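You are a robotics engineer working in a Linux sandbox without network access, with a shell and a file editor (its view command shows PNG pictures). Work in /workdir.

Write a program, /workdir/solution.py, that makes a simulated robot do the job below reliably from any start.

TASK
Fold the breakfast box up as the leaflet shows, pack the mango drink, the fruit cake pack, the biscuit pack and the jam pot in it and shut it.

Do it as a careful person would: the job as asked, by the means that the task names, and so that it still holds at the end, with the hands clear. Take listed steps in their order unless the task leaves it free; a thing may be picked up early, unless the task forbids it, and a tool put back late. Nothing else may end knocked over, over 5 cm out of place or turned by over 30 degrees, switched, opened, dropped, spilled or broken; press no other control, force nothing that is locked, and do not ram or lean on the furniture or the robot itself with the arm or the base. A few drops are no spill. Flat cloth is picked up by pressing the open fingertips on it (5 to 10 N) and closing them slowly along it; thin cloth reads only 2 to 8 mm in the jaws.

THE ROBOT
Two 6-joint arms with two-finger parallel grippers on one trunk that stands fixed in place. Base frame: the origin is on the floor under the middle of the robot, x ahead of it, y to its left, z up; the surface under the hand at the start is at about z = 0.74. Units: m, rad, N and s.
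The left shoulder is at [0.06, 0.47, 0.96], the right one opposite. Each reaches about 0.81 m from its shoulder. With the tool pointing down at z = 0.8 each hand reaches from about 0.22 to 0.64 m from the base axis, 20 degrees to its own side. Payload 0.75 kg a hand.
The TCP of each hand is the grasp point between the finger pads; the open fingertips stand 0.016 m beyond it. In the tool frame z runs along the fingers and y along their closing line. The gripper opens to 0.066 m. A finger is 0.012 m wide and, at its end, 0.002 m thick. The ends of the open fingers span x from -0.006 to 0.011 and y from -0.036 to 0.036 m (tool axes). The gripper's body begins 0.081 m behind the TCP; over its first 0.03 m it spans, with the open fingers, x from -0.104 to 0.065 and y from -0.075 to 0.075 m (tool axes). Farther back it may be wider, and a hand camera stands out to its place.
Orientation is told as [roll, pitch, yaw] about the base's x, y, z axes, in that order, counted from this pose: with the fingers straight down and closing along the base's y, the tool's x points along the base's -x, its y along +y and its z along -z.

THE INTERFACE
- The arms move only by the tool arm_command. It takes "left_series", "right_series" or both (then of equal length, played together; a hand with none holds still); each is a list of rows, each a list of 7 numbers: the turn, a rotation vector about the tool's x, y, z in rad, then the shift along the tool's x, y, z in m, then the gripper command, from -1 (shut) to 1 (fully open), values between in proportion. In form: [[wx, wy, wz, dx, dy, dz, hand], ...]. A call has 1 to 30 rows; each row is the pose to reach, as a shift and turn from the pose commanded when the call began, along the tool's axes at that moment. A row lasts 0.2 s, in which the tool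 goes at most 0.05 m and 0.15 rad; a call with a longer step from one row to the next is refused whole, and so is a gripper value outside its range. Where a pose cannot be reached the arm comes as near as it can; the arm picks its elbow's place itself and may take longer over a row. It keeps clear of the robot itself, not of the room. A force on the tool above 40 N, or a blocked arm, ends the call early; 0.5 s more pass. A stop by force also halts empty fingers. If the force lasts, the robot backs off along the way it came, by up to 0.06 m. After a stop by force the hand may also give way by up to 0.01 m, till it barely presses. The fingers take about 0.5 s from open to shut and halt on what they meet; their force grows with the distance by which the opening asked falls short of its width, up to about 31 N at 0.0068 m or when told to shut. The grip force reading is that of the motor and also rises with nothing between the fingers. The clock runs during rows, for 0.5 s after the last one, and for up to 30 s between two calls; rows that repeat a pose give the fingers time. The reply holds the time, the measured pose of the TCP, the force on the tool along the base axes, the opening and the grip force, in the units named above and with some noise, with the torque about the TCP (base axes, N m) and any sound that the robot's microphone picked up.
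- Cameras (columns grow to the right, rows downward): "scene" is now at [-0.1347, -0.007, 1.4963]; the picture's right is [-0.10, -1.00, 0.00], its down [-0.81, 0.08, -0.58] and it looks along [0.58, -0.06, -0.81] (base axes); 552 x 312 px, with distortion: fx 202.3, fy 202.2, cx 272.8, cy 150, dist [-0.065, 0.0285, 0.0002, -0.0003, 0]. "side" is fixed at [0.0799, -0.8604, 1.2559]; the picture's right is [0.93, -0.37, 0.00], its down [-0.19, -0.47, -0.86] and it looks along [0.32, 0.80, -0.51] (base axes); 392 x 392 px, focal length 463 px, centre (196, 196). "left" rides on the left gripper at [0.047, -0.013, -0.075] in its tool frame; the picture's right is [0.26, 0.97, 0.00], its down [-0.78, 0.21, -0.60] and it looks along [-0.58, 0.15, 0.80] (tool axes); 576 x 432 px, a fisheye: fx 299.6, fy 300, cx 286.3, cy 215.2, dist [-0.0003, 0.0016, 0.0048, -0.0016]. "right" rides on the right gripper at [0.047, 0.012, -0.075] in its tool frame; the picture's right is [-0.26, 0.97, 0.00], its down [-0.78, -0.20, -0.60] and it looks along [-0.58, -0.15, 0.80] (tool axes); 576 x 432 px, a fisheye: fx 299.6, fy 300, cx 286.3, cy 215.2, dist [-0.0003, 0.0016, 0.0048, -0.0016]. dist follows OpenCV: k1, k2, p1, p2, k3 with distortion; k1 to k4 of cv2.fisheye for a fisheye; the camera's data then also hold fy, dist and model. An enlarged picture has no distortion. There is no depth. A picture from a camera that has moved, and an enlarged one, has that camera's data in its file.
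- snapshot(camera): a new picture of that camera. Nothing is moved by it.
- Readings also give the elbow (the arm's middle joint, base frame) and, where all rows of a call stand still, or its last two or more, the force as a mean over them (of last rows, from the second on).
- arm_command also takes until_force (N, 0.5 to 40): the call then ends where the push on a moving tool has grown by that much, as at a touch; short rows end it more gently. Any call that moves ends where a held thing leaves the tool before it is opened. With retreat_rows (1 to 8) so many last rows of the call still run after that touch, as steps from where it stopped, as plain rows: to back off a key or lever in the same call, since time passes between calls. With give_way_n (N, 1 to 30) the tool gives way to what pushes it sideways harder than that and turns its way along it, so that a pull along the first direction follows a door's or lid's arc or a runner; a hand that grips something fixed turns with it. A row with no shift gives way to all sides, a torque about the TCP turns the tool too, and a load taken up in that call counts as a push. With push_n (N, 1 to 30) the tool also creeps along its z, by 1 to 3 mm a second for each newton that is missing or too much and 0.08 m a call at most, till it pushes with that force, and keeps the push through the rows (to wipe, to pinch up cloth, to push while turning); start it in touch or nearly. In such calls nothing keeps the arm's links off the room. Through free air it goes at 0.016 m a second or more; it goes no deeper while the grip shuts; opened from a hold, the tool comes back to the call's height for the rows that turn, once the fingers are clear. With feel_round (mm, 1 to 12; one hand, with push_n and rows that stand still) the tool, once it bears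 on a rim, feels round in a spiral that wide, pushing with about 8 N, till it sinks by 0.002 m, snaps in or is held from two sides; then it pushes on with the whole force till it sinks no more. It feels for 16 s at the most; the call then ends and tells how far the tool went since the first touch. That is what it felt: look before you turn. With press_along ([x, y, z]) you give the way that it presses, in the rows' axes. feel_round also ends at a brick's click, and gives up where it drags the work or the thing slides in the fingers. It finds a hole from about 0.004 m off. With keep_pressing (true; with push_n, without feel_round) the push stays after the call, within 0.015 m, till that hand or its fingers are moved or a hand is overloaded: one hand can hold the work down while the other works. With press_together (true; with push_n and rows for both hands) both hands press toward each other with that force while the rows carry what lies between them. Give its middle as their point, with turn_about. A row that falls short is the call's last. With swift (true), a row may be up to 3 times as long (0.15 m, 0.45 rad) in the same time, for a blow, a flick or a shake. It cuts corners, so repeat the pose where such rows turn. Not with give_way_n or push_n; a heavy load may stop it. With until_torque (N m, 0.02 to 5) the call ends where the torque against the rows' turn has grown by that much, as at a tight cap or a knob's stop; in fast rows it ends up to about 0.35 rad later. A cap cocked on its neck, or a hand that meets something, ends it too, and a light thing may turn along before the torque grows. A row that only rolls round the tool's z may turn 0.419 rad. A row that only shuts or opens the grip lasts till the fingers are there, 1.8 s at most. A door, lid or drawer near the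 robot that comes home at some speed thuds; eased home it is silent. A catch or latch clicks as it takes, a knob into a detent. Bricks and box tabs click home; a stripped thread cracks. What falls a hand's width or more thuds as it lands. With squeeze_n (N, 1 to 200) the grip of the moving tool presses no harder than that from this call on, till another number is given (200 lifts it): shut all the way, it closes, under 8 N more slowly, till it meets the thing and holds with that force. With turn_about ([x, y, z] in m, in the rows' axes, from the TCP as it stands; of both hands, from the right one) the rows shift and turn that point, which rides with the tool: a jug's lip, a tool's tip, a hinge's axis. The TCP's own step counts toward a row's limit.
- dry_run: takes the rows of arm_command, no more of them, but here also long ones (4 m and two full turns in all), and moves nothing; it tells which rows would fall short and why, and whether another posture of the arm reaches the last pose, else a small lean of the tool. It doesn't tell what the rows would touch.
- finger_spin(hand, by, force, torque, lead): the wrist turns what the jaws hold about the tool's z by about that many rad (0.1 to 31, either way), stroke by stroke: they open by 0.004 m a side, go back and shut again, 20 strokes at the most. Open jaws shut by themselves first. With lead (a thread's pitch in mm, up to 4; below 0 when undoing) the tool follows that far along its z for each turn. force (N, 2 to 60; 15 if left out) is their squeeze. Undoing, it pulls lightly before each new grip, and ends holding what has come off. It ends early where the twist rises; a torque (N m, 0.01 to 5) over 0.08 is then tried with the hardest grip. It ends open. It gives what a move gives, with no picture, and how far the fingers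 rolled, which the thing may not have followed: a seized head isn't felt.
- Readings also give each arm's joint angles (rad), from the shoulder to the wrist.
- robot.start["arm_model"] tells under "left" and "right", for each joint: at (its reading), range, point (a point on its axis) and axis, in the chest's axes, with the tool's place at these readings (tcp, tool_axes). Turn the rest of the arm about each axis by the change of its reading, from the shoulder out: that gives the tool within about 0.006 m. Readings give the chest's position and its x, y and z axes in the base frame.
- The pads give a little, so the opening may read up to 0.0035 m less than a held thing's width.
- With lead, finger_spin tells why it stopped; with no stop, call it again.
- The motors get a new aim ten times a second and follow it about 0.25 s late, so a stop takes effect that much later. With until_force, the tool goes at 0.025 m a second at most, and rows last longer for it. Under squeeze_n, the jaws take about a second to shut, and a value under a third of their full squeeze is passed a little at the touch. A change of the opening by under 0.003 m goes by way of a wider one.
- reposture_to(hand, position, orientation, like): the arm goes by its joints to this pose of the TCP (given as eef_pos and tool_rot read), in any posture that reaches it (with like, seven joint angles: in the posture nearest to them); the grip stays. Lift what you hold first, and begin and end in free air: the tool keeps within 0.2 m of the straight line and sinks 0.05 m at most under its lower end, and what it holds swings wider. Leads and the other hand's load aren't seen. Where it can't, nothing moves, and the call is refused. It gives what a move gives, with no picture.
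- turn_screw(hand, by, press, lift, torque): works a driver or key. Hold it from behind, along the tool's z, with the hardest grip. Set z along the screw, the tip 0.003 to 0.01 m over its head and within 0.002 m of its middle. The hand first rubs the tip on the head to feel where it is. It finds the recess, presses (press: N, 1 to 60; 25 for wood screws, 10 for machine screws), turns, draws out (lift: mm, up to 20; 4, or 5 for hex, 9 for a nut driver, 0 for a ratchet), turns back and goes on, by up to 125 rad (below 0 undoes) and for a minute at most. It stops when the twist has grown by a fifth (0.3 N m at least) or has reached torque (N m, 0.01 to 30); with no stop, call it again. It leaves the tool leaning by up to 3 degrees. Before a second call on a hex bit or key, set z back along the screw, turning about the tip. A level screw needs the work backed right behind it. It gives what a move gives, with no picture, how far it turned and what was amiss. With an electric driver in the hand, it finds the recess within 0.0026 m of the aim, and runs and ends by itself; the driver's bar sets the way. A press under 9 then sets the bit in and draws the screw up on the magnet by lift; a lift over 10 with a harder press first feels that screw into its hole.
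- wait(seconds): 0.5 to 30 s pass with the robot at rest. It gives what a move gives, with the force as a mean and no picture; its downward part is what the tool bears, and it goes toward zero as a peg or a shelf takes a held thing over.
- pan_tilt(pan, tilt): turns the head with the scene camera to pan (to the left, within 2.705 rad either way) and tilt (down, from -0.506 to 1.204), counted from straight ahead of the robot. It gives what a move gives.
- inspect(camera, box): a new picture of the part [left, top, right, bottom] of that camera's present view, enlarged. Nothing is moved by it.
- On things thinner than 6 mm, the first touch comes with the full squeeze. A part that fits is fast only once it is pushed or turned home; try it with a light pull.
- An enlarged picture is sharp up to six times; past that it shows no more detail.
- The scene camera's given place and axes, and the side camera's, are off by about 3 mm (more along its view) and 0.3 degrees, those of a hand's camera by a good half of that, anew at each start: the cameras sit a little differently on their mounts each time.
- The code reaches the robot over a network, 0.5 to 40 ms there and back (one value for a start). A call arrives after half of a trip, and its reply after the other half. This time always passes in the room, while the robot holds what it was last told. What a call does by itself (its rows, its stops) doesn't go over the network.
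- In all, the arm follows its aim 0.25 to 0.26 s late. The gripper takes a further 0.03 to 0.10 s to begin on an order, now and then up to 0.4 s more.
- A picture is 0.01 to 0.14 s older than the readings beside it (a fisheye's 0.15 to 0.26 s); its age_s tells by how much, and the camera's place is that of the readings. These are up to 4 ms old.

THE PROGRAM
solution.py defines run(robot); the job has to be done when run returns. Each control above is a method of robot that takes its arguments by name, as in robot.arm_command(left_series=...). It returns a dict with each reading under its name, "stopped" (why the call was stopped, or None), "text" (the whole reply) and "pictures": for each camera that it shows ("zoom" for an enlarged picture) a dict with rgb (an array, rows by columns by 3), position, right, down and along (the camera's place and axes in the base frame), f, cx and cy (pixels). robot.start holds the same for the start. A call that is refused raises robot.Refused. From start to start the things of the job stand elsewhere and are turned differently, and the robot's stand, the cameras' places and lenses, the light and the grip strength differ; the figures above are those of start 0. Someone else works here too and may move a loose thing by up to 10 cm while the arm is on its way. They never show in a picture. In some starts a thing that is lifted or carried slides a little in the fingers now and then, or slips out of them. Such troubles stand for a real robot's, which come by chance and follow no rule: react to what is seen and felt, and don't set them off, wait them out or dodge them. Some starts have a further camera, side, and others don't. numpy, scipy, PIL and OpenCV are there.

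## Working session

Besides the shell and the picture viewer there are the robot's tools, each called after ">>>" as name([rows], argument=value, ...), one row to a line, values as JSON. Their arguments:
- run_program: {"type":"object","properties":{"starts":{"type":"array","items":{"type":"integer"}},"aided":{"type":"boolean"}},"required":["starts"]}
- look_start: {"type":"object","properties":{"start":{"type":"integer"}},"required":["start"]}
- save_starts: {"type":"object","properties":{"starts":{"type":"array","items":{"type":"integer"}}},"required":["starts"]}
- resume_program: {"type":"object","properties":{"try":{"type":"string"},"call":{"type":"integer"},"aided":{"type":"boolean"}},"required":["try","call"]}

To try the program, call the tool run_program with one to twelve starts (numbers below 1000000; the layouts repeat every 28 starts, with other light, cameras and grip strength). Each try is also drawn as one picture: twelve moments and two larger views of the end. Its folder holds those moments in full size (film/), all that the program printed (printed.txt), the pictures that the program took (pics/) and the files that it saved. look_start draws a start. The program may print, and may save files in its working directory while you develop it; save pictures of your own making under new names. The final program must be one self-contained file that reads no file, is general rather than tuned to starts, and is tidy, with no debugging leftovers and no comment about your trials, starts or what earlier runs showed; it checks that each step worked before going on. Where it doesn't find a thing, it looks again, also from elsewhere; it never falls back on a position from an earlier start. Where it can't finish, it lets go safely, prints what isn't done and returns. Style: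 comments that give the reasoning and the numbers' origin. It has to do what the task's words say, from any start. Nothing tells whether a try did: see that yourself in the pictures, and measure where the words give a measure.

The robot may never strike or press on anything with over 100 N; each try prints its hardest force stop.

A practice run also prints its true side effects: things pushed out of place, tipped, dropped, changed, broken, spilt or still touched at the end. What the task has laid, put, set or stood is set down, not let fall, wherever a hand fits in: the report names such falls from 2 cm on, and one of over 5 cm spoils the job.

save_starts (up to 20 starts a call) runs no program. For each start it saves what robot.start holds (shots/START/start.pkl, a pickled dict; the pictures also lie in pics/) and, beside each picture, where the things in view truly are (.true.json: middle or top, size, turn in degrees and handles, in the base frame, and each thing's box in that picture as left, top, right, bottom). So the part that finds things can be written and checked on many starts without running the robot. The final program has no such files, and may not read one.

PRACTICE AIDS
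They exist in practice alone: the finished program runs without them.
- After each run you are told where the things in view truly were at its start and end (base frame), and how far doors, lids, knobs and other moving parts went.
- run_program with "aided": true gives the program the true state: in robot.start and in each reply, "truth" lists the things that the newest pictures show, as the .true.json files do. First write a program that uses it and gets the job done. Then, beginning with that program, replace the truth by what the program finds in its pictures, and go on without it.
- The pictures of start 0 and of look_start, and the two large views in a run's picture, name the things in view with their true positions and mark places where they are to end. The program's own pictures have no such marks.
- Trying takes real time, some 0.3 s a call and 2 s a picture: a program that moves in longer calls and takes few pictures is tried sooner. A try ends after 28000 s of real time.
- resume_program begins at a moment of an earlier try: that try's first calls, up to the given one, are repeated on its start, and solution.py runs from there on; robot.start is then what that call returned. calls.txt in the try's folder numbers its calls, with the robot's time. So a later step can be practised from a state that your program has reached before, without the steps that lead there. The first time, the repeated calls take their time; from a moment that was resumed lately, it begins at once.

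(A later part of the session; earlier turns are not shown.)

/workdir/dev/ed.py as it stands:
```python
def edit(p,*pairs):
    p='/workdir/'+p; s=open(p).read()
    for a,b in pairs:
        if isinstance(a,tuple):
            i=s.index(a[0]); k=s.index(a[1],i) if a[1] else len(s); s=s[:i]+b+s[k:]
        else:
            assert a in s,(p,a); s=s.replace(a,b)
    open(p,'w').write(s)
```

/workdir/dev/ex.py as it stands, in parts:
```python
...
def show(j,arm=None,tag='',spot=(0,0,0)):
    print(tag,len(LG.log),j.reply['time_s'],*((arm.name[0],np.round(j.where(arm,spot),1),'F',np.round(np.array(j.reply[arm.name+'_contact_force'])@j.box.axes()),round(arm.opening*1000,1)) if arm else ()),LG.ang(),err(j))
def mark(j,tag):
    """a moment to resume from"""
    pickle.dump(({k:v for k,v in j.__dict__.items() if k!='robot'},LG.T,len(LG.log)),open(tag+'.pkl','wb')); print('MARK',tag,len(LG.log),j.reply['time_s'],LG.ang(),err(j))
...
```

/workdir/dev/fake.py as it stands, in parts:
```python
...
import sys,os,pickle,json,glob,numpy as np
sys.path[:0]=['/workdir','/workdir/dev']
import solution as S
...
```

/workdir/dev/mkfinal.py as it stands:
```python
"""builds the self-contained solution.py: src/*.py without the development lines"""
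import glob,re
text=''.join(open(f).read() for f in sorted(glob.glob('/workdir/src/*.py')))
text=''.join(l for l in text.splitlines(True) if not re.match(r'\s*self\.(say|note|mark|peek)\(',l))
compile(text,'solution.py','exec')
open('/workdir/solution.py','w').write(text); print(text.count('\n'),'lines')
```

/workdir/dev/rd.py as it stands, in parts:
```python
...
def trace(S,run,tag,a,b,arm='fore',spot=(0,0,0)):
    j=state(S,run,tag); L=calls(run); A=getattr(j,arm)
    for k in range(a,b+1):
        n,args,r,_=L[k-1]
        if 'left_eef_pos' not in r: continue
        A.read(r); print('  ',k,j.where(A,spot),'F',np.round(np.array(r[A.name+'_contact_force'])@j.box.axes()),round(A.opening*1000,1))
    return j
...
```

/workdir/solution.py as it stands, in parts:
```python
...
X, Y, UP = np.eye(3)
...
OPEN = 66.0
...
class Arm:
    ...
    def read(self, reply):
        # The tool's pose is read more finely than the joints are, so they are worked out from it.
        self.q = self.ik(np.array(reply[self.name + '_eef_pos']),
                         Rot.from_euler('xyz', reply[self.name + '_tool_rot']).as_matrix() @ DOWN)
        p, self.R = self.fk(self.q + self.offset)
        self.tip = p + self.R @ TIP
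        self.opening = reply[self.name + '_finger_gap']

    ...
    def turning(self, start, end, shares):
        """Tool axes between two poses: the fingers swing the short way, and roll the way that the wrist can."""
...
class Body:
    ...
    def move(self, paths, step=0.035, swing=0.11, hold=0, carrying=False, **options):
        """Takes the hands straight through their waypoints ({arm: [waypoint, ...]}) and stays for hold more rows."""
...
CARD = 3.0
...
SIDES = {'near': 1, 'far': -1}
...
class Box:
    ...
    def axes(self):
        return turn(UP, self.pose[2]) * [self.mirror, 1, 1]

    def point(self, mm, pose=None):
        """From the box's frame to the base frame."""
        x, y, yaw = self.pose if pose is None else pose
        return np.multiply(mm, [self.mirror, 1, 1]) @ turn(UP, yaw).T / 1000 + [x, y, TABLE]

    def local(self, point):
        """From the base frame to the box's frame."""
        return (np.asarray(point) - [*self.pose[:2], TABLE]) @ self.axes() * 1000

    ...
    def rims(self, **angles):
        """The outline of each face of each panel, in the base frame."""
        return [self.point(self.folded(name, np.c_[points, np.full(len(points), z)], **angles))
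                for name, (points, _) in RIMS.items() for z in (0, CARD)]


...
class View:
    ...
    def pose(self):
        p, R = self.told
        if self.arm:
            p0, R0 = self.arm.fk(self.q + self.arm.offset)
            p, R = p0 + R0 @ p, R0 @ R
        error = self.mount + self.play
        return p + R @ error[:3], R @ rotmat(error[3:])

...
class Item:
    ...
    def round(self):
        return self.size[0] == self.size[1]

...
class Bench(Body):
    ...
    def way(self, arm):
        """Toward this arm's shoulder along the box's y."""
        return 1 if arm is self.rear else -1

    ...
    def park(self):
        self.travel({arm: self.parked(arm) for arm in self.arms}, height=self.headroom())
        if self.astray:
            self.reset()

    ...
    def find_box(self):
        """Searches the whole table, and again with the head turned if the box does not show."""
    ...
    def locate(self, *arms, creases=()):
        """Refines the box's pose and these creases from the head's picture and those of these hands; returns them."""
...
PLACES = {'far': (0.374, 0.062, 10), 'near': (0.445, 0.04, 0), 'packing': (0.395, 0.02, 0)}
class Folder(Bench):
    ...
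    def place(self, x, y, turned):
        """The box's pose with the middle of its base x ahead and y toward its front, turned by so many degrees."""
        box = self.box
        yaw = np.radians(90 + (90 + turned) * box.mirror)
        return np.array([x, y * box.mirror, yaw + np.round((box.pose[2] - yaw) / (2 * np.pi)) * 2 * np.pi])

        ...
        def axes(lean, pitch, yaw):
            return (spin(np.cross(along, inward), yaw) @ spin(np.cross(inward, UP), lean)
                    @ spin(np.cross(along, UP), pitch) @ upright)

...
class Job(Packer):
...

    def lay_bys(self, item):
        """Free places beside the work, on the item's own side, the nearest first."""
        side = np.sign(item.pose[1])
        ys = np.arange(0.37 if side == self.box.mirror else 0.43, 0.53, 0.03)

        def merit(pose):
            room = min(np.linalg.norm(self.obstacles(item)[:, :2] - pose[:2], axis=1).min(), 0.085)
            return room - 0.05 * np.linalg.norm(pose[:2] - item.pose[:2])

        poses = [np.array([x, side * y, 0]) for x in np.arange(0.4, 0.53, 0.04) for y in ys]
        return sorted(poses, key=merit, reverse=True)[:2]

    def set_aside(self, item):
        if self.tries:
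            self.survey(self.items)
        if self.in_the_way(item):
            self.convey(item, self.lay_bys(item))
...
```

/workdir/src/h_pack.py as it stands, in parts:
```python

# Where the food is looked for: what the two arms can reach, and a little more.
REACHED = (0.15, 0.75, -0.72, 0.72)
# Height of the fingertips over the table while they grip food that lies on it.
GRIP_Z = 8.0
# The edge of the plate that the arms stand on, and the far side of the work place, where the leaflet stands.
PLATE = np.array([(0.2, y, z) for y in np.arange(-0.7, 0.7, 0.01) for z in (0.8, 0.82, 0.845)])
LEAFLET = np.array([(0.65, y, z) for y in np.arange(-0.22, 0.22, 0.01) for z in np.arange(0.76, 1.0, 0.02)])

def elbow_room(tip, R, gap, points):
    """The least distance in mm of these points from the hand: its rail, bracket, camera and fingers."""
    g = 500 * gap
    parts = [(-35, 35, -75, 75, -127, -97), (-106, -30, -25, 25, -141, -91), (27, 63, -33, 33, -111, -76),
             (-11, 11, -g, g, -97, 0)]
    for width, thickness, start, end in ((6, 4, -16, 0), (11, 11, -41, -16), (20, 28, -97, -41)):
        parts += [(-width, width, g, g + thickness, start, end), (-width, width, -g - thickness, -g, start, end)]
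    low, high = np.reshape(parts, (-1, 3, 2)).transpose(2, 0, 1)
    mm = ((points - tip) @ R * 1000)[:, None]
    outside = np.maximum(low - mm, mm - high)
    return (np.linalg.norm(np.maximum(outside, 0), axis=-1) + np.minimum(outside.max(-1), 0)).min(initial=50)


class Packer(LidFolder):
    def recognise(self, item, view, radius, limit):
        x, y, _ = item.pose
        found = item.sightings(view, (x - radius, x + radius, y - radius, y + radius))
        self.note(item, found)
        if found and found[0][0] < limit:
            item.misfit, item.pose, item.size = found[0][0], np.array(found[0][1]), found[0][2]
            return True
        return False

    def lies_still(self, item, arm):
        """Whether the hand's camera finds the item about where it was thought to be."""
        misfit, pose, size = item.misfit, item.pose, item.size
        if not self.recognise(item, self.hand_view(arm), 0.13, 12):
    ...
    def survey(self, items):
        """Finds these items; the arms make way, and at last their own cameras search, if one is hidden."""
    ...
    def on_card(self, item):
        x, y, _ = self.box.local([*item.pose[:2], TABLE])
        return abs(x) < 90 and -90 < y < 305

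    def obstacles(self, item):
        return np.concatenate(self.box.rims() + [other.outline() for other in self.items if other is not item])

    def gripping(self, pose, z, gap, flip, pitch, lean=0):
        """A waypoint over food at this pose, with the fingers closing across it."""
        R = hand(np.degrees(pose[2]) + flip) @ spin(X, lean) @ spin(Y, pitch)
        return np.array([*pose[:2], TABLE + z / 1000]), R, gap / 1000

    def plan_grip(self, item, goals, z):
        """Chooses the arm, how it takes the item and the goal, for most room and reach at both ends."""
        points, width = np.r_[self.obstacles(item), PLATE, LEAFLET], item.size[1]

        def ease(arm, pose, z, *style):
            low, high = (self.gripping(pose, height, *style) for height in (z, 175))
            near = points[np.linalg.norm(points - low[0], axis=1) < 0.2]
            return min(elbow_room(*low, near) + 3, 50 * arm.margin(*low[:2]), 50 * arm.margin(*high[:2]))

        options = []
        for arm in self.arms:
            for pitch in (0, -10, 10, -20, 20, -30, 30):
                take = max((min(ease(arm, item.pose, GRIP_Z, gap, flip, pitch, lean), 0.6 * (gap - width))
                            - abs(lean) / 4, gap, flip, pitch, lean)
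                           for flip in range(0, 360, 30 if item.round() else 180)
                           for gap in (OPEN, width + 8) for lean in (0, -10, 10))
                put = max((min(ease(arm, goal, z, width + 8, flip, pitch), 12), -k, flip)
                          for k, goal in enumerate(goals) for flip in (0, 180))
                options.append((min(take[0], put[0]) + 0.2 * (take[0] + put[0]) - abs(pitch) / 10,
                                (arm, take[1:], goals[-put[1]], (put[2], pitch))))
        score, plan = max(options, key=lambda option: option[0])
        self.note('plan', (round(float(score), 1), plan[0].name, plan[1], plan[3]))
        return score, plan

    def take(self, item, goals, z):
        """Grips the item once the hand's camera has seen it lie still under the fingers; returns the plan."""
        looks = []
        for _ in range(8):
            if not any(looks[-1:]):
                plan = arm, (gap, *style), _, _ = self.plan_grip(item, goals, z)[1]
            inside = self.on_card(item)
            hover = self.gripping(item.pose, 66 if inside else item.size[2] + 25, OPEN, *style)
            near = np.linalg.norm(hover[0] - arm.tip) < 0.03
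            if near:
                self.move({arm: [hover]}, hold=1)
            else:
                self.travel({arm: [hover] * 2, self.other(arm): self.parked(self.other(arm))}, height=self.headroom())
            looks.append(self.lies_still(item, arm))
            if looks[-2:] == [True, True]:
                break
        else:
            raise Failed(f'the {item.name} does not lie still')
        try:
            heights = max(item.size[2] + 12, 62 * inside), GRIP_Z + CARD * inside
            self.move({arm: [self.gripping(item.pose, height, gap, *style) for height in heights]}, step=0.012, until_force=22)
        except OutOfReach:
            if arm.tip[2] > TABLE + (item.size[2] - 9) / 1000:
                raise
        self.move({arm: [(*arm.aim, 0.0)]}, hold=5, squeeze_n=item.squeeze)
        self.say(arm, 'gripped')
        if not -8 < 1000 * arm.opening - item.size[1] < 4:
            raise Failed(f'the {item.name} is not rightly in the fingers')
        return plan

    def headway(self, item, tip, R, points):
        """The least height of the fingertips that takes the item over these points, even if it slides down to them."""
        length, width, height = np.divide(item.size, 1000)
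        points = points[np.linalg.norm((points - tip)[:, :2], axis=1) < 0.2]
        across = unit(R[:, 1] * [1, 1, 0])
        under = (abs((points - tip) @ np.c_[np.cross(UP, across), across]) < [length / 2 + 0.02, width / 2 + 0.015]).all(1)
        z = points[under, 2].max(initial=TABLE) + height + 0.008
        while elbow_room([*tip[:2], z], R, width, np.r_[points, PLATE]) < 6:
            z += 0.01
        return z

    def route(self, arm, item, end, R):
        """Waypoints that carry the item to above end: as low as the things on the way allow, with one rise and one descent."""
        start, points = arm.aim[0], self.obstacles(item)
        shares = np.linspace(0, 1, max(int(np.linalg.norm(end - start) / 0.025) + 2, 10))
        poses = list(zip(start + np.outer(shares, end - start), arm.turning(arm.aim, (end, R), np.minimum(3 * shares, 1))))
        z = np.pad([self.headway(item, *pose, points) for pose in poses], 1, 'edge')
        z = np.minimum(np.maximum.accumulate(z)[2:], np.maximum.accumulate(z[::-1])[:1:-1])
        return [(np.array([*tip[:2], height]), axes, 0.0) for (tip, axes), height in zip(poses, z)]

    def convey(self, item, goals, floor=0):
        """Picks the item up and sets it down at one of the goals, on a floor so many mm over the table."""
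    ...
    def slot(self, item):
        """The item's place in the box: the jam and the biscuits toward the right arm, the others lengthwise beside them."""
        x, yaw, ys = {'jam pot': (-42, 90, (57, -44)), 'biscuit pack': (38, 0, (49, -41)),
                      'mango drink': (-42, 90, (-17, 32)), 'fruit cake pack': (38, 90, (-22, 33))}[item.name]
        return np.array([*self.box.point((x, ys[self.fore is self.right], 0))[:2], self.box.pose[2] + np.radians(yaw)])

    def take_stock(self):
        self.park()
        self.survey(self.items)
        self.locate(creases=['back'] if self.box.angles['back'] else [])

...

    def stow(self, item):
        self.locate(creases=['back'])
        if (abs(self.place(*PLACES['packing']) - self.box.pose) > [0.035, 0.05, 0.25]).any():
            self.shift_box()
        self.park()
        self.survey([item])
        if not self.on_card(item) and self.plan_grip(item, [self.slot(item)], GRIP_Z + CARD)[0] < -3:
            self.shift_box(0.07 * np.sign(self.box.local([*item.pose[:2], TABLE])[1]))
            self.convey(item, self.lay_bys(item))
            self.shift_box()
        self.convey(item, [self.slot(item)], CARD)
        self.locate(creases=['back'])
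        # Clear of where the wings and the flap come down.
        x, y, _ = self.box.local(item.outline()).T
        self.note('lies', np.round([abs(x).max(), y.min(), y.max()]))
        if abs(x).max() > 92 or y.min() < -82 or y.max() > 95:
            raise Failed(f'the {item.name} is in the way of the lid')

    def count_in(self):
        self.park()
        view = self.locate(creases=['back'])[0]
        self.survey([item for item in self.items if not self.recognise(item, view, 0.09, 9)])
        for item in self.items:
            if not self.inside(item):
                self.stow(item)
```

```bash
            # A fifth more for the slip, and no more than 7 cm at a finger that is 0.25 m from the middle.
            stroke = missing * min(1.2, 0.07 / (np.linalg.norm(missing[:2]) + 0.25 * abs(missing[2])))
            onto, along = {}, {}
            for arm in self.arms:
                _, spot = max((ease(arm, spot, stroke), spot) for spot in spots if spot[1] * self.way(arm) > 0)
                onto[arm] = [finger(arm, spot, box.pose, force, up) for force, up in ((0, 10), (0, 0), (10, 0))]
                path = [finger(arm, spot, box.pose + stroke * u, 10) for u in (0.25, 0.5, 0.75, 1)]
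                # The table's friction takes half of the 10 N that press the card on it.
                drag = 5 * unit(path[-1][0] - path[0][0])
                along[arm] = [(tip, R, gap, push + drag) for tip, R, gap, push in path]
            self.travel(onto, height=15 if strokes and not any(box.angles.values()) else 90)
            self.move(along, step=0.012)
            self.move({arm: [self.raised(arm, 15)] for arm in self.arms})
            search_box(box, self.look_around(), box.pose[2] + stroke[2] * np.linspace(0, 1, 6))
            self.locate()
        raise Failed('the box does not slide')

    def hold(self, arm, y, force, standby=0):
        """Pins the base with the heel of this hand's fingertips, leaning away; the other hand waits at that heading."""
        other, R = self.other(arm), hand(-85 * self.way(arm)) @ spin(Y, 25)
        self.travel({arm: [self.at((-15, y, z), R, 0, (-5, 0, 0), -UP * f)
                           for z, f in ((12, 0), (CARD, 0), (CARD, force))],
                     other: [self.at((0, 260 * self.way(other), 100), hand(standby))]})

    def settle(self, arm, rows=0):
        """Makes up for what the card has pushed the soft arm off its aim, by 0.7 of its stiffness at a time."""
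        for _ in range(2):
            self.move({arm: [(*arm.aim, arm.gap, arm.push + (arm.aim[0] - arm.tip) * 700)]}, hold=rows)

    def expect_card(self, arm, name):
        """Card in the shut fingers reads about 2 mm."""
        self.say(arm, 'has ' + name)
        if arm.opening < 0.001:
            raise Failed(f'the {name} is not between the fingers')

    def lift_edge(self, arm, name, crease, edge, along, heading, push):
        """Raises a flat panel to 72 degrees with one finger; returns the spot of the finger that it then leans on.

        No fingertip fits under card that lies on the table. So one corner of it pushes on the card's edge and rises
        by a few mm, taking the edge along by friction, while the finger tips to keep its other corner on the table.
        That corner then swings in under the edge and follows the edge's arc.
        """
        _, hinge, way, _ = PANELS[crease]
        edge, inward = np.array([*edge, 0.0]), -np.array([*way, 0.0])
        radius = np.dot(edge[:2] - hinge, way)
        upright = hand(heading)
        face = upright.T @ (-OPEN / 2 * inward)
        corner = face + upright.T @ (5 * along)

        def axes(lean, pitch, yaw):
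            return (spin(np.cross(along, inward), yaw) @ spin(np.cross(inward, UP), lean)
                    @ spin(np.cross(along, UP), pitch) @ upright)

        def walk(depth, z, lean=11, pitch=-3, yaw=12, share=1.0, down=0):
            return self.at(edge + depth * inward + (floor + z) * UP, axes(lean, pitch, yaw), OPEN, corner,
                           inward * share * push - UP * down)

        # Pitching by 23 degrees lifts one corner of a 12 mm finger by 4.5 mm; further tries lift less, and more.
        floor, lift = 0, (4.5, 3, 6)[self.tries % 3]
        self.travel({arm: [walk(-7.5, 50, share=0)] * 2}, height=self.headroom())
        self.locate(arm)
        self.move({arm: [walk(-7.5, z, share=0) for z in (8, 3)] + [walk(-7.5, 0, share=0, down=3)]})
        self.move({arm: [walk(1, 0, share=0.1, down=4), walk(1, 0, down=3), walk(1, 0, down=2)]}, step=0.005)
        self.say(arm, 'felt', corner)
        # The finger now rests on the table, which tells its height better than the cameras do.
        floor = np.clip(self.where(arm, corner)[2], -3, 1.5)
        self.move({arm: [walk(1, 0.55 * lift, pitch=8), walk(1, lift, pitch=20)]}, swing=0.06)
        self.move({arm: [walk(1, lift, 13, 20, -4), walk(1, lift, 22, 20, -8)]}, swing=0.06)
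        self.say(arm, 'hooked', corner)
        self.move({arm: [walk(1 + radius * (1 - np.cos(a)), radius * np.sin(a), 22, 20, -8)
                         for a in np.radians([14, 21, 28])]}, step=0.004)
        self.say(arm, 'arc', corner)
        # The crease has given way by now; the finger comes upright and slides down behind the panel.
        path = []
        for angle, over, lean, pitch, share in ((36, 6, 22, 15, 0.8), (46, 12, 22, 10, 0.6), (58, 17, 20, 5, 0.5),
                                                (72, 18, 15, 0, 0.4)):
            R = axes(lean, pitch, -0.4 * pitch)
            tip = self.box.folded(name, edge, **{crease: angle}) + R[:, 2] * over
            path.append(self.at(tip, R, OPEN, face, inward * share * push))
        self.move({arm: path}, step=0.008)
        self.say(arm, 'up', face)
        return face

    def fold_side(self, side):
        """Bends a side to 131 degrees, so that it rests at 75; the finger works at its front end, clear of the hold."""
        s, name, arm = SIDES[side], side + ' side', self.fore
        y, (ahead, aside, turned) = -62, PLACES[side]
        # Where the table ends just beyond the card, the finger catches on its edge; 14 mm nearer, the card overhangs.
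        self.slide(self.place(ahead - 0.014 * (self.tries % 2), aside, turned))
        # The friction under 26 N withstands the 10 N that push on the edge.
        self.hold(self.rear, 38, 26, standby=-60 * s)
        face = self.lift_edge(arm, name, name, (146.5 * s, y), -s * Y, -90 * s, 10)

        def behind(angle, radius=38, force=0):
            point, normal = self.box.underside(name, ((96.5 + radius) * s, y), **{name: angle})
            return self.at(point, hand(-90 * s, 0, -12), OPEN, face, normal * force)

        self.move({arm: [behind(92, force=5)]}, step=0.015)
        self.box.angles[name] = 88
        self.locate(creases=[name])
        self.move({arm: [behind(112, force=6), behind(131, force=6)]}, step=0.015)
        self.settle(arm, 10)
        self.say(arm, 'over', face)
        self.box.angles[name] = 128
        self.confirm([self.box_view()], f'the {name} still lies flat', **{name: 0})
        self.move({arm: [behind(95), behind(62), behind(62, 70)]}, step=0.02)
        self.box.angles[name] = 75

    def stirring(self, arm, s):
        """Axes for using the shut fingers as a rod: leant away from the other hand, and more at the far back corner."""
        w = self.way(arm)
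        return hand(45, 16, 22) if s < 0 < w else hand(30 * w, 0, 17 * w)

    def fold_ear(self, arm, side):
        """Sweeps the ear on this hand's end of a side round to 150 degrees, so that it rests at 86."""
        s, w = SIDES[side], self.way(arm)
        name = side + (' back ear' if arm is self.rear else ' front ear')
        R = self.stirring(arm, s)

        def behind(angle, force=0, up=0):
            # 12 mm above their tips the shut fingers are 14 mm thick.
            point, normal = self.box.underside(name, ((96.5 + 42) * s, (88 + 36) * w), **{name: angle})
            return self.at(point - 7 * normal + up * UP, R, spot=(0, 0, -12), push=normal * force)

        self.travel({arm: [behind(-25, up=50)] * 2})
        self.locate(arm)
        self.move({arm: [behind(-25)] + [behind(a, 2) for a in range(0, 151, 15)]}, step=0.012)
        self.settle(arm, 10)
        self.say(arm, name)
        self.move({arm: [behind(a) for a in (120, 90, 65)] + [behind(65, up=50)] * 2}, step=0.02)
        # Turning the ear so far levers the side outward.
        self.box.angles.update({name: 86, side + ' side': 66})
        self.confirm(self.locate(arm), f'the {name} still stands out', **{name: 0})

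    def fold_ears(self, side):
        """Each hand folds the ear on its end while the other holds the box; then the side is set upright again."""
        s, name = SIDES[side], side + ' side'

        def behind(angle, up=0, force=0):
            point, normal = self.box.underside(name, (146.5 * s, 76), **{name: angle})
            return self.at(point + 8 * s * X + up * UP, self.stirring(self.rear, s), 0, (0, 0, -10), normal * force)

        # The far ears follow the far side, for which the box already lies right and is held.
        if self.tries or side == 'near':
            self.slide(self.place(*PLACES[side]), leeway=1.5)
            self.hold(self.rear, 38, 24)
        self.fold_ear(self.fore, side)
        self.hold(self.fore, -60, 12, standby=30)
        self.fold_ear(self.rear, side)
        self.move({self.rear: [behind(52, 50), behind(52), behind(70), behind(92, force=3)]}, step=0.02, hold=2)
        self.say(self.rear, 'straight')
        self.move({self.rear: [behind(72, 12), behind(60, 45)]}, step=0.015)
        self.box.angles[name] = 75

    def bracing(self, z=CARD, force=0, shut=0.0, out=0):
        """The rear hand astride the far side: one finger pins the base, the other draws the side in as it shuts."""
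        upright, lean = hand(-90), np.radians(25)
        # Upright, the side's upper edge is 34 mm beside the pinning finger and 48.5 mm over it; 8 mm are for give.
        gap = OPEN + shut * (34 * np.cos(lean) + 48.5 * np.sin(lean) - 8 - OPEN)
        return self.at((-64 - out, 40, z), turn(Y, lean) @ spin(X, -20) @ upright, gap,
                       upright.T @ (gap / 2, 5, 0), -UP * force)

    def brace(self):
        """Holds the box down with its far side upright, since the inner wall only just fits between the sides."""
        self.move({arm: [self.raised(arm, 100)] for arm in self.arms})
        self.locate(creases=['far side', 'near side'])
        self.slide(self.place(*PLACES['near']), leeway=5)
        self.travel({self.rear: [self.bracing(8, out=12), self.bracing(8), self.bracing(), self.bracing(force=22)],
                     self.fore: [self.at((0, -260, 100), hand(0))]}, height=self.headroom())
        self.move({self.rear: [self.bracing(force=22, shut=u / 6) for u in range(1, 7) for _ in range(2)]})
        self.box.angles['far side'] = 90
        self.say(self.rear, 'braced')
        self.locate(creases=['far side'])
        if self.box.angles['far side'] < 78:
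            raise Failed('the far side does not stand upright')

    def fold_front(self):
        """Raises the front and breaks in its top crease; else rolling it would bend the inner crease alone."""
        arm = self.fore

        def clamp(front, bend, gap=0):
            # The fingers cover the inner crease and end on the top one.
            point, normal = self.box.underside('inner', (0, -142.5), front=front, top=bend, inner=0)
            return self.at(point + normal * max(gap, CARD) / 2, hand(0, 0, front + bend - 90), gap)

        self.brace()
        if not self.box.angles['top']:
            self.lift_edge(arm, 'inner', 'front', (0, -197), X, 0, 9)
            self.move({arm: [clamp(74, 2, gap) for gap in np.linspace(OPEN, 16, 5)]}, step=0.02)
            self.settle(arm)
            self.move({arm: [(*clamp(74, 2, gap)[:3], arm.push) for gap in (11, 6, 0)]}, hold=2)
            self.expect_card(arm, 'front')
            snug = arm.opening
            # The front goes down as the top crease bends, which keeps the hand upright and off the other one.
            self.move({arm: [clamp(*state) for state in ((68, 22), (52, 45), (32, 70), (18, 88), (12, 98))]},
                      step=0.01, swing=0.08)
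            self.box.angles.update(front=37, top=48)
            # The card pries a weak grip open; each mm of that costs 14 degrees of the bend.
            lost = np.clip(14000 * (arm.opening - snug), 0, 14)
            self.move({arm: [clamp(7, 103 + lost)]}, swing=0.08, hold=12)
            self.say(arm, 'bent')
            self.move({arm: [clamp(28, 78), clamp(48, 42), clamp(48, 42, 16)]}, step=0.015, hold=1)
            self.say(arm, 'back')
            tip, R = arm.aim
            self.move({arm: [(tip, R, 0.05), (tip - 0.065 * R[:, 2], R, OPEN / 1000)]})
        self.face_front()

    def backing(self, y, z, force=0):
        """The fore hand, half open and leaning back, with its lower fingertip outside the front wall."""
        return self.at((0, y, z), hand(0, 0, -45), 42, (0, 21, 0), Y * force)

    def face_front(self):
        self.travel({self.fore: [self.backing(-192, 39)]}, height=100)
        self.confirm(self.locate(creases=['front', 'top']), 'the front still lies flat', front=0, top=0)

    def roll_front(self):
        """The lower finger keeps the front upright while the upper one rolls the inner wall over the ears."""
        arm = self.fore

        def over(bend, force, radius=35, support=10):
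            # The lean keeps the lower finger on the front wall, and the opening spans from there to the inner wall.
            # It changes in steps of 3.5 mm, as the gripper makes smaller ones by way of a wider opening.
            lean = np.interp(bend, (72, 95, 120, 160), (29, 24, 16, -10))
            point, _ = self.box.underside('inner', (0, -149.5 - radius), front=90, top=min(bend, 85),
                                          inner=max(bend - 85, 0))
            gap = 3.5 * round((point[1] + 92) / np.cos(np.radians(lean)) / 3.5)
            point[1] = gap * np.cos(np.radians(lean)) - 92
            return self.at(point, hand(0, 0, -lean), gap, (0, -gap / 2, 0), support * Y - force * UP)

        if self.tries:
            self.brace()
            self.face_front()
        self.move({arm: [self.backing(y, 42, force) for y, force in ((-135, 1), (-116, 2), (-105, 4), (-92, 10))]},
                  step=0.012)
        self.say(arm, 'backed', (0, 21, 0))
        # A first press on the near ear levers its side upright but drags the ear in; a lift lets it slip back.
        self.move({arm: [over(95, 6)]}, step=0.008, hold=2)
        self.say(arm, (95, 6))
        self.move({arm: [over(72, 0, support=13)]}, step=0.008, hold=2)
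        self.say(arm, (72, 0), (0, 500 * arm.opening, 0))
        if self.where(arm, (0, 500 * arm.opening, 0))[1] < -97:
            raise Failed('the front wall has fallen back')
        # The inner wall wedges between the sides at its own pace, so the finger only aims 12 degrees ahead of it.
        bend = 95
        for _ in range(10):
            self.move({arm: [over(bend + 12, 14)]}, step=0.008, hold=5)
            _, y, z = self.where(arm, (0, -500 * arm.opening, 0))
            bend = 90 + np.degrees(np.arctan2(55 - z, y + 84))
            self.say(arm, round(bend), (0, -500 * arm.opening, 0))
            if bend < 80:
                raise Failed('the inner wall does not turn in')
            if bend > 120:
                break
        self.move({arm: [over(145, 3, 38), over(155, 0, 41), over(160, 0, 41)]}, step=0.004, hold=3)
        self.say(arm, 'rolled', (0, -500 * arm.opening, 0))
        self.move({arm: [self.at((0, -86, 14), hand(0, 0, 8), push=4 * UP)]}, hold=5)
        self.say(arm, 'pinched')
        # The double wall reads 9 mm, and up to 21 while its tabs still stand on the base.
        if arm.opening > 0.027:
            raise Failed('the inner wall does not come down')
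        self.box.angles.update({'front': 90, 'top': 82, 'inner': 98, 'near side': 89, 'far side': 89,
                                'near front ear': 90, 'far front ear': 90})

    def on_wall(self, z=20, gap=0, tilt=0, force=0):
        """The fore hand round the double front wall, with the box tilted about that wall's foot."""
        R, foot = spin(X, tilt), np.array([0, -93, 0])
        return self.at(foot + R @ (0, 5, z), R @ hand(0), gap, push=-force * UP)

    def grip_wall(self):
        arm = self.fore
        self.travel({arm: [self.on_wall(90, 44)], self.rear: self.parked(self.rear)}, height=self.headroom())
        if self.astray:
            self.reset()
        self.locate(arm, creases=['back'])
        self.move({arm: [self.on_wall(20, 44), self.on_wall()]}, hold=3)
        self.expect_card(arm, 'front wall')

    def press_home(self):
        """Lets go of the front wall and presses on its top, which drives the tabs fully into their slots."""
        arm = self.fore

        def on_top(z, force=0):
            return self.at((0, -87, z), hand(-90, 0, 8), 44, push=-force * UP)

        self.move({arm: [self.on_wall(z, 44) for z in (20, 20, 20, 80)] + [on_top(90)]}, hold=1)
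        self.locate(arm, creases=['back'])
        self.move({arm: [on_top(55), on_top(55, 24)]}, hold=12)
        self.say(arm, 'home')
        self.move({arm: [on_top(55), on_top(90)]})
        self.say(arm, 'free')

    def seat_tabs(self):
        """Pinches the wall, to bring the tabs over their slots, and strokes it down till both have clicked."""
        arm = self.fore
        if self.tries:
            self.grip_wall()
        else:
            self.move({arm: [self.on_wall(24)]}, hold=2)
            self.move({self.rear: [self.bracing(6, shut=1)] + [self.bracing(z) for z in (6, 6, 90)]
                       + [self.at((0, 300, 120), hand(0))]})
        for force in (18, 20, 22):
            # An opening of 4 mm pinches lightly enough for the fingers to slide.
            self.move({arm: [self.on_wall(24, 4), self.on_wall(18, 4, force=8), self.on_wall(14, 4, force=force)]},
                      step=0.004, hold=3)
            self.say(arm, 'seated')
            self.move({arm: [self.on_wall(z, gap) for z, gap in ((14, 4), (14, 4), (14, 13), (24, 13))]}, hold=1)
            if self.clicks >= 2:
                break
        self.press_home()
        if self.clicks < 2:
            raise Failed('the tabs do not click into their slots')
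EOF
cat > src/g_lid.py <<'EOF'


# --------------------------------------------------------------------------------- leaflet, steps 6 to 8: the lid

class LidFolder(Folder):
    """Folds and shuts the lid. Until the box is set out for packing, the fore hand holds it by its front wall."""

    def carry(self, x, y, turned, tilt=0):
        self.box.pose[:] = self.place(x, y, turned)
        self.move({self.fore: [self.on_wall(tilt=tilt)]}, step=0.015, swing=0.06, hold=1, carrying=True)
        self.expect_card(self.fore, 'front wall')

    def raise_lid(self):
        """Tilts the box till the lid's end can be gripped, and leads the lid upright while the box comes down."""
        arm, foot = self.rear, np.array([0, -93, 0])

        def leading(tilt, back, gap=0, out=0):
            # The fingers cover the flap's crease; of the other two the back one gives, as it has the longer lever.
            point = self.box.folded('lid', (0, 299 + out + back / 10, CARD / 2), back=back)
            return self.at(foot + spin(X, tilt) @ (point - foot), hand(0, 0, 90 - tilt - back), gap)

        self.grip_wall()
        # A lid that slopes has been upright: its weight brings it back to about 26 degrees.
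        if self.box.angles['back'] > 18:
            return
        self.travel({arm: [self.free(arm, 0.37, 0.42, 0.97, 180, 0, 40)]})
        self.move({self.fore: [self.on_wall(tilt=12)]}, swing=0.06)
        # At 28 degrees the gripper's body clears the table; the lid droops by 3.
        self.carry(0.4, -0.02, -12, tilt=28)
        self.move({arm: [leading(27, -2, OPEN, 85)]})
        self.move({arm: [leading(27, -2, gap) for gap in (OPEN, OPEN, 45, 25, 10, 0)]}, step=0.02, hold=2)
        self.expect_card(arm, 'lid')
        states = (22, 8), (16, 20), (8, 36), (0, 52), (0, 66), (0, 80), (0, 94)
        self.move({self.fore: [self.on_wall(tilt=tilt) for tilt, _ in states],
                   arm: [leading(*state) for state in states]}, step=0.02, swing=0.06, hold=5)
        self.say(arm, 'upright')
        self.expect_card(arm, 'lid')
        self.move({arm: [leading(0, back) for back in (78, 63, 48)]
                   + [leading(0, 48, 45), leading(0, 40, 45), leading(0, 33, 45, 80)]})
        self.box.angles['back'] = 26

    def present(self, ahead):
        """Holds the box where the rear hand can work on the lid."""
        if self.tries:
            self.grip_wall()
        self.carry(ahead, -0.01, -10)
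        self.locate(creases=['back'])

    def clamping(self, name, spot, heading, tilt, gap=0, out=0, **angles):
        """The fingertips on either side of a spot of a panel; heading and tilt are the hand's with that upright."""
        origin, *ends = self.box.folded(name, np.r_[np.zeros((1, 3)), np.eye(3)] + (*spot, CARD / 2), **angles)
        R = (ends - origin).T @ spin(X, -90) @ hand(heading, tilt)
        return self.at(origin - out * R[:, 2], R, gap)

    def catch(self, name, spot, heading, tilt, back):
        """Comes down round the end of the sloping lid, leads it up to the angle back and grips it."""
        arm, R = self.rear, hand(heading, 0, 14)

        def under(angle, beyond=0, up=0):
            point = self.box.folded(name, (spot[0], spot[1] + beyond, 0), back=angle) - up * R[:, 2]
            return self.at(point, R, OPEN, hand(heading).T @ Y * OPEN / 2)

        # The outer finger goes in at 10 degrees, lower than the lid ever sags.
        self.travel({arm: [under(9.5, 42, 110), under(9.5, 42)]}, height=self.headroom())
        closing = [self.clamping(name, spot, heading, tilt, gap, -gap / 9, back=back) for gap in (OPEN, 45, 25, 10, 0)]
        self.move({arm: [under(11.5)] + [under(angle, -7) for angle in (20, 32, 44, back - 8)] + closing},
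                  step=0.02, hold=2)
        self.expect_card(arm, name)

    def fold_wing(self, side):
        """Grips a wing and turns it to 158 degrees, so that it rests at 88 and will drop inside its side wall."""
        s, name, arm = SIDES[side], side + ' wing', self.rear
        grip = name, (124 * s, 281), 90 + 90 * s, 26 * s
        # Where the box lies and how steep the lid stands for the wrist to make this whole turn.
        ahead, back = {'near': (0.432, 68), 'far': (0.39, 58)}[side]

        def bent(angle, gap=0, out=0):
            return self.clamping(*grip, gap, out, **{'back': back, name: angle})

        self.present(ahead)
        self.catch(*grip, back)
        self.move({arm: [bent(angle) for angle in range(8, 159, 15)]}, swing=0.135, hold=25)
        self.expect_card(arm, name)
        self.move({arm: [bent(angle) for angle in (136, 114, 92)] + [bent(92, 30)] * 3 + [bent(92, 30, 50)] * 2},
                  swing=0.135)
        self.box.angles.update({name: 88, 'back': 26})
        self.confirm(self.locate(creases=['back']), f'the {name} still stands out', **{name: 0})

    def fold_flap(self):
        """Bends the flap to 110 degrees, so that it rests at 60; lowering the lid meanwhile keeps the hand upright."""
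        arm, grip = self.rear, ('flap', (0, 328), 0, 0)

        def bent(back, angle, gap=0, out=0):
            return self.clamping(*grip, gap, out, back=back, flap=angle)

        self.present(0.39)
        self.catch(*grip, 70)
        self.move({arm: [bent(*state) for state in ((60, 25), (47, 50), (34, 72), (22, 92), (14, 110))]},
                  step=0.02, hold=8)
        self.say(arm, 'over')
        self.move({arm: [bent(26, 64)] + [bent(26, 64, 30)] * 3 + [bent(26, 64, 30, 60)] * 2}, step=0.02)
        self.box.angles.update(back=24, flap=60)
        self.confirm(self.locate(creases=['back']), 'the flap still stands out', flap=0)

    def set_out(self):
        """Puts the box where both hands reach into it, and presses the tabs home again after all the handling."""
        if self.tries:
            self.grip_wall()
        self.carry(*PLACES['packing'])
        self.press_home()

    def before(self, y, z, force=0):
        """The shut fore hand, leaning back, with its fingertip pushing toward the back wall."""
        return self.at((0, y, z), hand(0, 0, -40), 0, (0, -2, 0), Y * force)

    def on_lid(self, angle, force=2, support=0):
        """The open rear hand astride the lid's crease: one fingertip on the lid, the other behind the back wall."""
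        point, normal = self.box.underside('lid', (0, 142.7 + 57), back=90, lid=angle)
        lean = min(60, np.degrees(np.arccos((93.5 - point[1]) / (OPEN + 2))))
        return self.at(point, hand(0, 0, lean), OPEN, (0, OPEN / 2 + 2, 0), normal * force - Y * support)

    def prop_lid(self):
        """Raises a lid that has been pressed down too far for a finger to get under it, by its overhanging flap."""
        def under_flap(back, away=0, force=0):
            point, normal = self.box.underside('flap', (0, 315.6 + 9), back=back, lid=0)
            return self.at(point - away * normal + away * UP / 2, hand(0, 0, 44), 0, (0, 2, 0), force * normal)

        rising = [under_flap(back, force=2) for back in range(5, 76, 10)]
        self.move({self.rear: [under_flap(0, 30), under_flap(0)] + rising}, step=0.015, hold=10)
        self.say(self.rear, 'propped')
        self.move({self.rear: [under_flap(back) for back in (60, 45, 30)] + [under_flap(20, 50)]})
        self.box.angles['back'] = 20
        self.locate(creases=['back', 'lid'])
        if self.box.angles['back'] + self.box.angles['lid'] < 12:
            raise Failed('the lid does not stay up')

    def swing_lid(self):
        """Pushes the back wall upright and the lid over till the wings are in, with the fore hand as a stop."""
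        fore, rear, box = self.fore, self.rear, self.box

        def behind(angle, radius, lean, gap):
            point, _ = box.underside('lid', (0, 91.5 + radius), back=angle, lid=bent)
            return self.at(point, hand(0, 0, lean), gap, (0, gap / 2 + 2, 0))

        # The finger pushes far out on the lid, since near the crease it would tip the box, and slides down only
        # when the lid's end has passed the gripper's body. If the lid's own crease is already soft it has to push
        # low, for the back wall to come up before the wings meet the ears.
        if box.angles['lid'] < 20:
            bent, sweep = 0, ((5, 265, 36, 0), (6, 212, 36, 0), (15, 203, 36, 0), (28, 198, 38, 0), (42, 192, 44, OPEN),
                              (56, 182, 52, OPEN), (70, 160, 60, OPEN), (82, 125, 60, OPEN))
        else:
            bent, sweep = 40, ((-15, 220, 60, 0), (0, 100, 60, 0), (20, 92, 60, 0), (40, 92, 60, 0), (55, 92, 60, OPEN),
                               (70, 92, 60, OPEN), (82, 100, 58, OPEN))
        self.travel({fore: [self.before(-115, 28)], rear: [behind(*sweep[0])]})
        self.move({fore: [self.before(-94, 28)]}, step=0.01)
        if box.angles['back'] + box.angles['lid'] < 16:
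            self.prop_lid()
        self.move({rear: [behind(*state) for state in sweep] + [self.on_lid(bent)]}, step=0.02)
        self.say(rear, 'upright')
        self.move({rear: [self.on_lid(max(angle, bent)) for angle in (12, 25, 38)]}, step=0.006)
        self.say(rear, 'astride')
        # The wings go in here. One that lands on its wall holds the hand back, before there is force to crush it.
        for angles in ((45, 52), (60, 66)):
            self.move({rear: [self.on_lid(angle) for angle in angles]}, step=0.004, hold=1)
            self.say(rear, (angles, round(1000 * float(np.linalg.norm(rear.aim[0] - rear.tip)))))
            if np.linalg.norm(rear.aim[0] - rear.tip) > 0.013:
                raise Failed('a wing sits on a side wall')

    def tuck_flap(self):
        """The fore hand bends the flap in behind the front wall while the rear hand lowers the lid."""
        fore, rear, box = self.fore, self.rear, self.box

        def on_flap(lid, flap, force=0, away=0):
            point, normal = box.underside('flap', (0, 315.6 + 27), back=90, lid=lid, flap=flap)
            return self.before(*(point - away * normal)[1:], force)

        def slope(lid, flap):
            box.angles.update(back=90, lid=lid, flap=flap)
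            self.confirm(self.locate(creases=['lid']), 'the lid has not come up', back=10, lid=0)
            self.note('slope', round(float(box.angles['lid']), 1))
            return box.angles['lid']

        # With the lid at 66 degrees the flap's end swings clear over the wall; if it did not, the lid goes higher.
        for lid in (66, 62, 58):
            self.move({fore: [self.before(-150, 60)], rear: [self.on_lid(lid)]}, step=0.02, hold=1)
            seen = slope(lid, 58)
            self.move({fore: [on_flap(seen, 30, away=15)]}, step=0.02)
            states = (45, 0), (62, 0), (84, 3), (108, 6)
            self.move({fore: [on_flap(seen, *state) for state in states],
                       rear: [self.on_lid(lid, 1, 0.6 * force) for _, force in states]}, step=0.009, hold=1)
            self.say(fore, 'flap in')
            self.move({fore: [on_flap(79, 103, 6)], rear: [self.on_lid(81, 5, 3)]}, step=0.006, hold=1)
            self.say(fore, 'entered')
            # A 40 mm flap that stands on the wall stops the 173 mm lid at 76.5 degrees.
            if slope(79, 100) > 77.5:
                return
        raise Failed('the flap sits on the front wall')

    def shut_lid(self):
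        fore, rear = self.fore, self.rear
        self.park()
        self.locate(creases=['back', 'lid'])
        self.swing_lid()
        self.tuck_flap()
        # The fore hand comes out from under the lid's edge and presses it down flush with the walls.
        self.move({fore: [self.before(-100, 70), self.before(-100, 115)], rear: [self.on_lid(81, 5)]})
        self.say(fore, 'left')
        pressing = [self.at((0, -62, z), hand(0, 0, -20), push=-f * UP) for z, f in ((110, 0), (80, 0), (56, 2))]
        self.move({fore: pressing, rear: [self.on_lid(81, 5)] * 2 + [self.on_lid(88)]}, step=0.012, hold=3)
        self.say(fore, 'down')
        self.move({arm: [self.raised(arm, 130)] for arm in self.arms})
        self.box.angles.update(back=90, lid=90, flap=90)
        # It has to stay shut by itself. From the head a lid that has sprung up is seen edge on, so the hands look too.
        self.park()
        self.call('wait', seconds=3)
        self.move({arm: [self.at((0, 260 * w, 90), hand(90 * w, 0, 25 * w), OPEN)]
                   for arm, w in ((fore, -1), (rear, 1))}, hold=2)
        views = self.locate(*self.arms)
        for otherwise in ({'lid': 0, 'back': 15}, {'lid': 35, 'back': 20}, {'lid': 50, 'back': 50}, {'lid': 75},
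                          {'flap': 10}, {'near wing': 30}, {'far wing': 30}):
            self.confirm(views, 'the lid is not shut', **otherwise)
EOF
```

```text
(no output)
```

```bash
cd /workdir && cat > /tmp/edit_h.py <<'EOF'
import sys; sys.path.insert(0,'/workdir/dev')
from ed import edit
edit('/workdir/src/h_pack.py',
('''# Where the food is looked for: what the two arms can reach, and a little more.
''','''# -------------------------------------------------------------------------------------------------------- packing

# Where the food is looked for: what the two arms can reach, and a little more.
'''),
('''# Height of the fingertips over the table while they grip food that lies on it.
''','''# Height in mm of the fingertips while they grip food: low, so that there is room for it to slide in them.
'''),
('''# The edge of the plate that the arms stand on, and the far side of the work place, where the leaflet stands.
''','''# Fences for the hands: the edge of the plate that the arms stand on, and the far side of the work place.
'''),
('LEAFLET = np','FAR_SIDE = np'),('PLATE, LEAFLET]','PLATE, FAR_SIDE]'),
('''    g = 500 * gap
    parts''','''    # Blocks (x, y and z ranges in tool axes, from the fingertips), after the gripper's data and its pictures.
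    g = 500 * gap
    parts'''),
('''class Packer(LidFolder):
    def recognise(self, item, view, radius, limit):
''','''class Packer(LidFolder):
    """Finds, takes and places the food. An item fits its shape within some 3 mm, and anything else by over 10."""

    def recognise(self, item, view, radius, limit):
        """Takes over the best sighting within radius of the item's place, if its misfit is under the limit."""
'''),
('''        """Chooses the arm, how it takes the item and the goal, for most room and reach at both ends."""
''','''        """Chooses the arm, how it takes the item and the goal, for most room and reach at both ends.

        Returns the room in mm with the plan. A joint's margin counts as 50 mm a rad, and a lean costs a little.
        """
'''),
('''        looks = []
        for _ in range(8):
''','''        # Food may be moved while the hand is on its way, so two looks in a row have to agree with the plan.
        looks = []
        for _ in range(8):
'''),
('''            near = np.linalg.norm(hover[0] - arm.tip) < 0.03
            if near:
''','''            if np.linalg.norm(hover[0] - arm.tip) < 0.03:
'''),
('''        try:
            heights = max(item.size[2] + 12, 62 * inside), GRIP_Z + CARD * inside
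            self.move({arm: [self.gripping(item.pose, height, gap, *style) for height in heights]}, step=0.012, until_force=22)
        except OutOfReach:
''','''        heights = max(item.size[2] + 12, 62 * inside), GRIP_Z + CARD * inside
        try:
            # The joints' friction alone reads up to 15 N and more, hence the high limit for a touch.
            self.move({arm: [self.gripping(item.pose, height, gap, *style) for height in heights]},
                      step=0.012, until_force=22)
        except OutOfReach:
            # Fingers that reach 9 mm down the item still hold it.
'''),
('''        if not -8 < 1000''','''        # The pads and soft food give, so the opening may read under the width but hardly over it.
        if not -8 < 1000'''),
('"""The least height of the fingertips that takes the item over these points, even if it slides down to them."""',
 '"""The least height of the fingertips that takes the item over these points, even if it slides down."""'),
('''        under = (abs((points - tip) @ np.c_[np.cross(UP, across), across]) < [length / 2 + 0.02, width / 2 + 0.015]).all(1)
''','''        apart = abs((points - tip) @ np.c_[np.cross(UP, across), across])
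        under = (apart < [length / 2 + 0.02, width / 2 + 0.015]).all(1)
'''),
('"""Waypoints that carry the item to above end: as low as the things on the way allow, with one rise and one descent."""',
 '"""Waypoints that carry the item to above end, in one arch and as low as may be, in case it slips out."""'),
('''        poses = list(zip(start + np.outer(shares, end - start), arm.turning(arm.aim, (end, R), np.minimum(3 * shares, 1))))
''','''        # The hand turns in the first third of the way, before it comes near the lid.
        turns = arm.turning(arm.aim, (end, R), np.minimum(3 * shares, 1))
        poses = list(zip(start + np.outer(shares, end - start), turns))
'''),
('''        """The item's place in the box: the jam and the biscuits toward the right arm, the others lengthwise beside them."""
''','''        """The item's place in the box, in two rows with room for the fingers, the wings and the flap.

        The jam and the biscuits go toward the right arm, so their y depends on which way round the box lies.
        """
'''),
('''    def take_stock(self):
''','''    def take_stock(self):
        """Finds all the food and the box afresh."""
'''),
('''    def stow(self, item):
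        self.locate(creases=['back'])
''','''    def lay_bys(self, item):
        """The two best free places beside the work, on the item's own side."""
        side = np.sign(item.pose[1])
        ys = np.arange(0.37 if side == self.box.mirror else 0.43, 0.53, 0.03)

        def merit(pose):
            room = min(np.linalg.norm(self.obstacles(item)[:, :2] - pose[:2], axis=1).min(), 0.085)
            return room - 0.05 * np.linalg.norm(pose[:2] - item.pose[:2])

        poses = [np.array([x, side * y, 0]) for x in np.arange(0.4, 0.53, 0.04) for y in ys]
        return sorted(poses, key=merit, reverse=True)[:2]

    def stow(self, item):
        """Puts the item in its slot."""
        self.locate(creases=['back'])
'''),
('''        if not self.on_card(item) and self.plan_grip''','''        # Food that lies too close to the box for the hand is first taken aside, with the box out of the way.
        if not self.on_card(item) and self.plan_grip'''),
('''        # Clear of where the wings and the flap come down.
''','''        # It has to lie clear of where the wings and the flap come down.
'''),
('''    def count_in(self):
''','''    def count_in(self):
        """Makes sure that all the food is in the box before the lid hides it."""
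'''),
)
EOF
python3 /tmp/edit_h.py && cat > src/i_job.py <<'EOF'


# -------------------------------------------------------------------------------------------------------- the job

class Job(Packer):
    """Takes the steps in their order and repeats one that fails."""

    # How many of the steps are done.
    done = 0

    def in_the_way(self, item):
        """Whether the item lies where the hands fold, or within 25 mm of the way of the sliding blank."""
        box, outline = self.box, item.outline()[:, :2]
        x, y = (outline * [1, box.mirror]).T
        rim = box.local(np.concatenate(box.rims()[::2]))[::3]
        swept = np.concatenate([box.point(rim, pose) for pose in np.linspace(box.pose, self.place(*PLACES['near']), 6)])
        return (((x < 0.56) & (-0.375 < y) & (y < 0.295)).any()
                or np.linalg.norm(swept[:, None, :2] - outline, axis=2).min() < 0.025)

    def set_aside(self, item):
        if self.tries:
            self.survey(self.items)
        if self.in_the_way(item):
            self.convey(item, self.lay_bys(item))

    def let_go(self):
        """Stops pushing, opens the fingers a little, draws them out along themselves and parks the hands."""
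        paths = {}
        for arm in self.arms:
            tip, R, gap = arm.tip, arm.aim[1], min(arm.opening + 0.02, OPEN / 1000)
            paths[arm] = [(tip, R, arm.gap), (tip, R, gap), (tip, R, gap), (tip - 0.04 * R[:, 2], R, gap)]
        self.move(paths, step=0.015, squeeze_n=200)
        self.park()

    def attempt(self, step, *args, limit=6):
        """Tries a step till it works; where a hand keeps running into something, more tries would only do harm."""
        self.force_stops = 0
        for self.tries in range(limit):
            try:
                if self.tries:
                    self.let_go()
                    self.find_box()
                step(*args)
                return
            # A fit that breaks down on a bad picture raises ValueError.
            except (Failed, ValueError) as failure:
                if self.tries == limit - 1 or self.force_stops >= 3:
                    raise
                print(f'Trying again: {failure}.')

    def steps(self):
        """The job in the leaflet's order: what each step achieves, its method and its arguments."""
        steps = [('finding the blank', self.calibrate), ('finding the food', self.take_stock)]
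        steps += [('making room', self.set_aside, item) for item in self.items]
        steps += [('folding the sides', self.fold_side, side) for side in ('near', 'far')]
        steps += [('folding the ears', self.fold_ears, side) for side in ('far', 'near')]
        steps += [('folding the front', self.fold_front), ('rolling the front', self.roll_front),
                  ('locking the front', self.seat_tabs), ('raising the lid', self.raise_lid)]
        steps += [('folding the wings', self.fold_wing, side) for side in SIDES]
        steps += [('folding the flap', self.fold_flap), ('setting the box out', self.set_out),
                  ('finding the food', self.take_stock)]
        steps += [(f'packing the {item.name}', self.stow, item) for item in self.items]
        return steps + [('checking the contents', self.count_in), ('shutting the lid', self.shut_lid)]

    def work(self):
        for _, step, *args in self.steps()[self.done:]:
            self.attempt(step, *args)
            self.done += 1
            self.mark(f'{step.__name__}{self.done}')

    def give_up(self, failure):
        left = dict.fromkeys(step[0] for step in self.steps()[self.done:])
        print(f'Giving up: {failure}. Not done: {", ".join(left)}.')
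        try:
            self.let_go()
        except Failed as stop:
            print(f'The hands are not parked: {stop}.')
EOF
cat > src/j_run.py <<'EOF'


def run(robot):
    job = Job(robot)
    try:
        job.work()
    # Whatever has gone wrong, the hands must not be left pressing on the work.
    except Exception as failure:
        job.give_up(failure)
    else:
        print('The box is folded, packed and shut.')
EOF
python3 - <<'EOF'
import re
p='/workdir/dev/ex.py'; s=open(p).read()
s=s.replace("np.round(arm.force@j.box.axes())","np.round(np.array(j.reply[arm.name+'_contact_force'])@j.box.axes())")
open(p,'w').write(s)
p='/workdir/dev/rd.py'; s=open(p).read()
s=s.replace("np.round(A.force@j.box.axes())","np.round(np.array(r[A.name+'_contact_force'])@j.box.axes())")
open(p,'w').write(s)
EOF
grep -n "LEAFLET\|jacobian\|JOINTS\|\.move\b" dev/fake.py dev/harness.py | cut -c1-200; python3 dev/mkfinal.py; awk 'length>120{print FILENAME": "FNR": "length}' solution.py; python3 -m pyflakes solution.py 2>&1 | head; ./mk.sh dev/e13.py; for l in 0 2 17; do CL=6 python3 dev/fake.py $l 2>&1 | tail -12 | cut -c1-200; done
```

```text
1739 lines
solution.py: 1546: 127
solution.py: 1560: 123
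solution.py: 1567: 127
solution.py: 1570: 123
solution.py: 1611: 124
python3.13: No module named pyflakes
0 | sim time | 581.7 | lines | 413
    send:284<play:249<roll_front:1168 hands -5 rrail/lcam
    send:284<play:249<roll_front:1170 hands -2 rrail/lcam
2 | sim time | 574.3 | lines | 411
    send:284<play:249<bring:1622 leaflet -1 rbracket
    send:284<play:249<roll_front:1168 hands -5 rrail/lcam
    send:284<play:249<roll_front:1170 hands -2 rrail/lcam
17 | sim time | 599.8 | lines | 425
    send:284<play:249<roll_front:1168 hands -5 rrail/lcam
    send:284<play:249<roll_front:1170 hands -2 rrail/lcamTraceback (most recent call last):
  File "/tmp/edit_h.py", line 3, in <module>
    edit('/workdir/src/h_pack.py',
    ~~~~^^^^^^^^^^^^^^^^^^^^^^^^^^
    ('''# Where the food is looked for: what the two arms can reach, and a little more.
    ^^^^^^^^^^^^^^^^^^^^^^^^^^^^^^^^^^^^^^^^^^^^^^^^^^^^^^^^^^^^^^^^^^^^^^^^^^^^^^^^^^^
    ...<102 lines>...
    '''),
    ^^^^^
    )
    ^
  File "/workdir/dev/ed.py", line 2, in edit
    p='/workdir/'+p; s=open(p).read()
                       ~~~~^^^
FileNotFoundError: [Errno 2] No such file or directory: '/workdir//workdir/src/h_pack.py'
```

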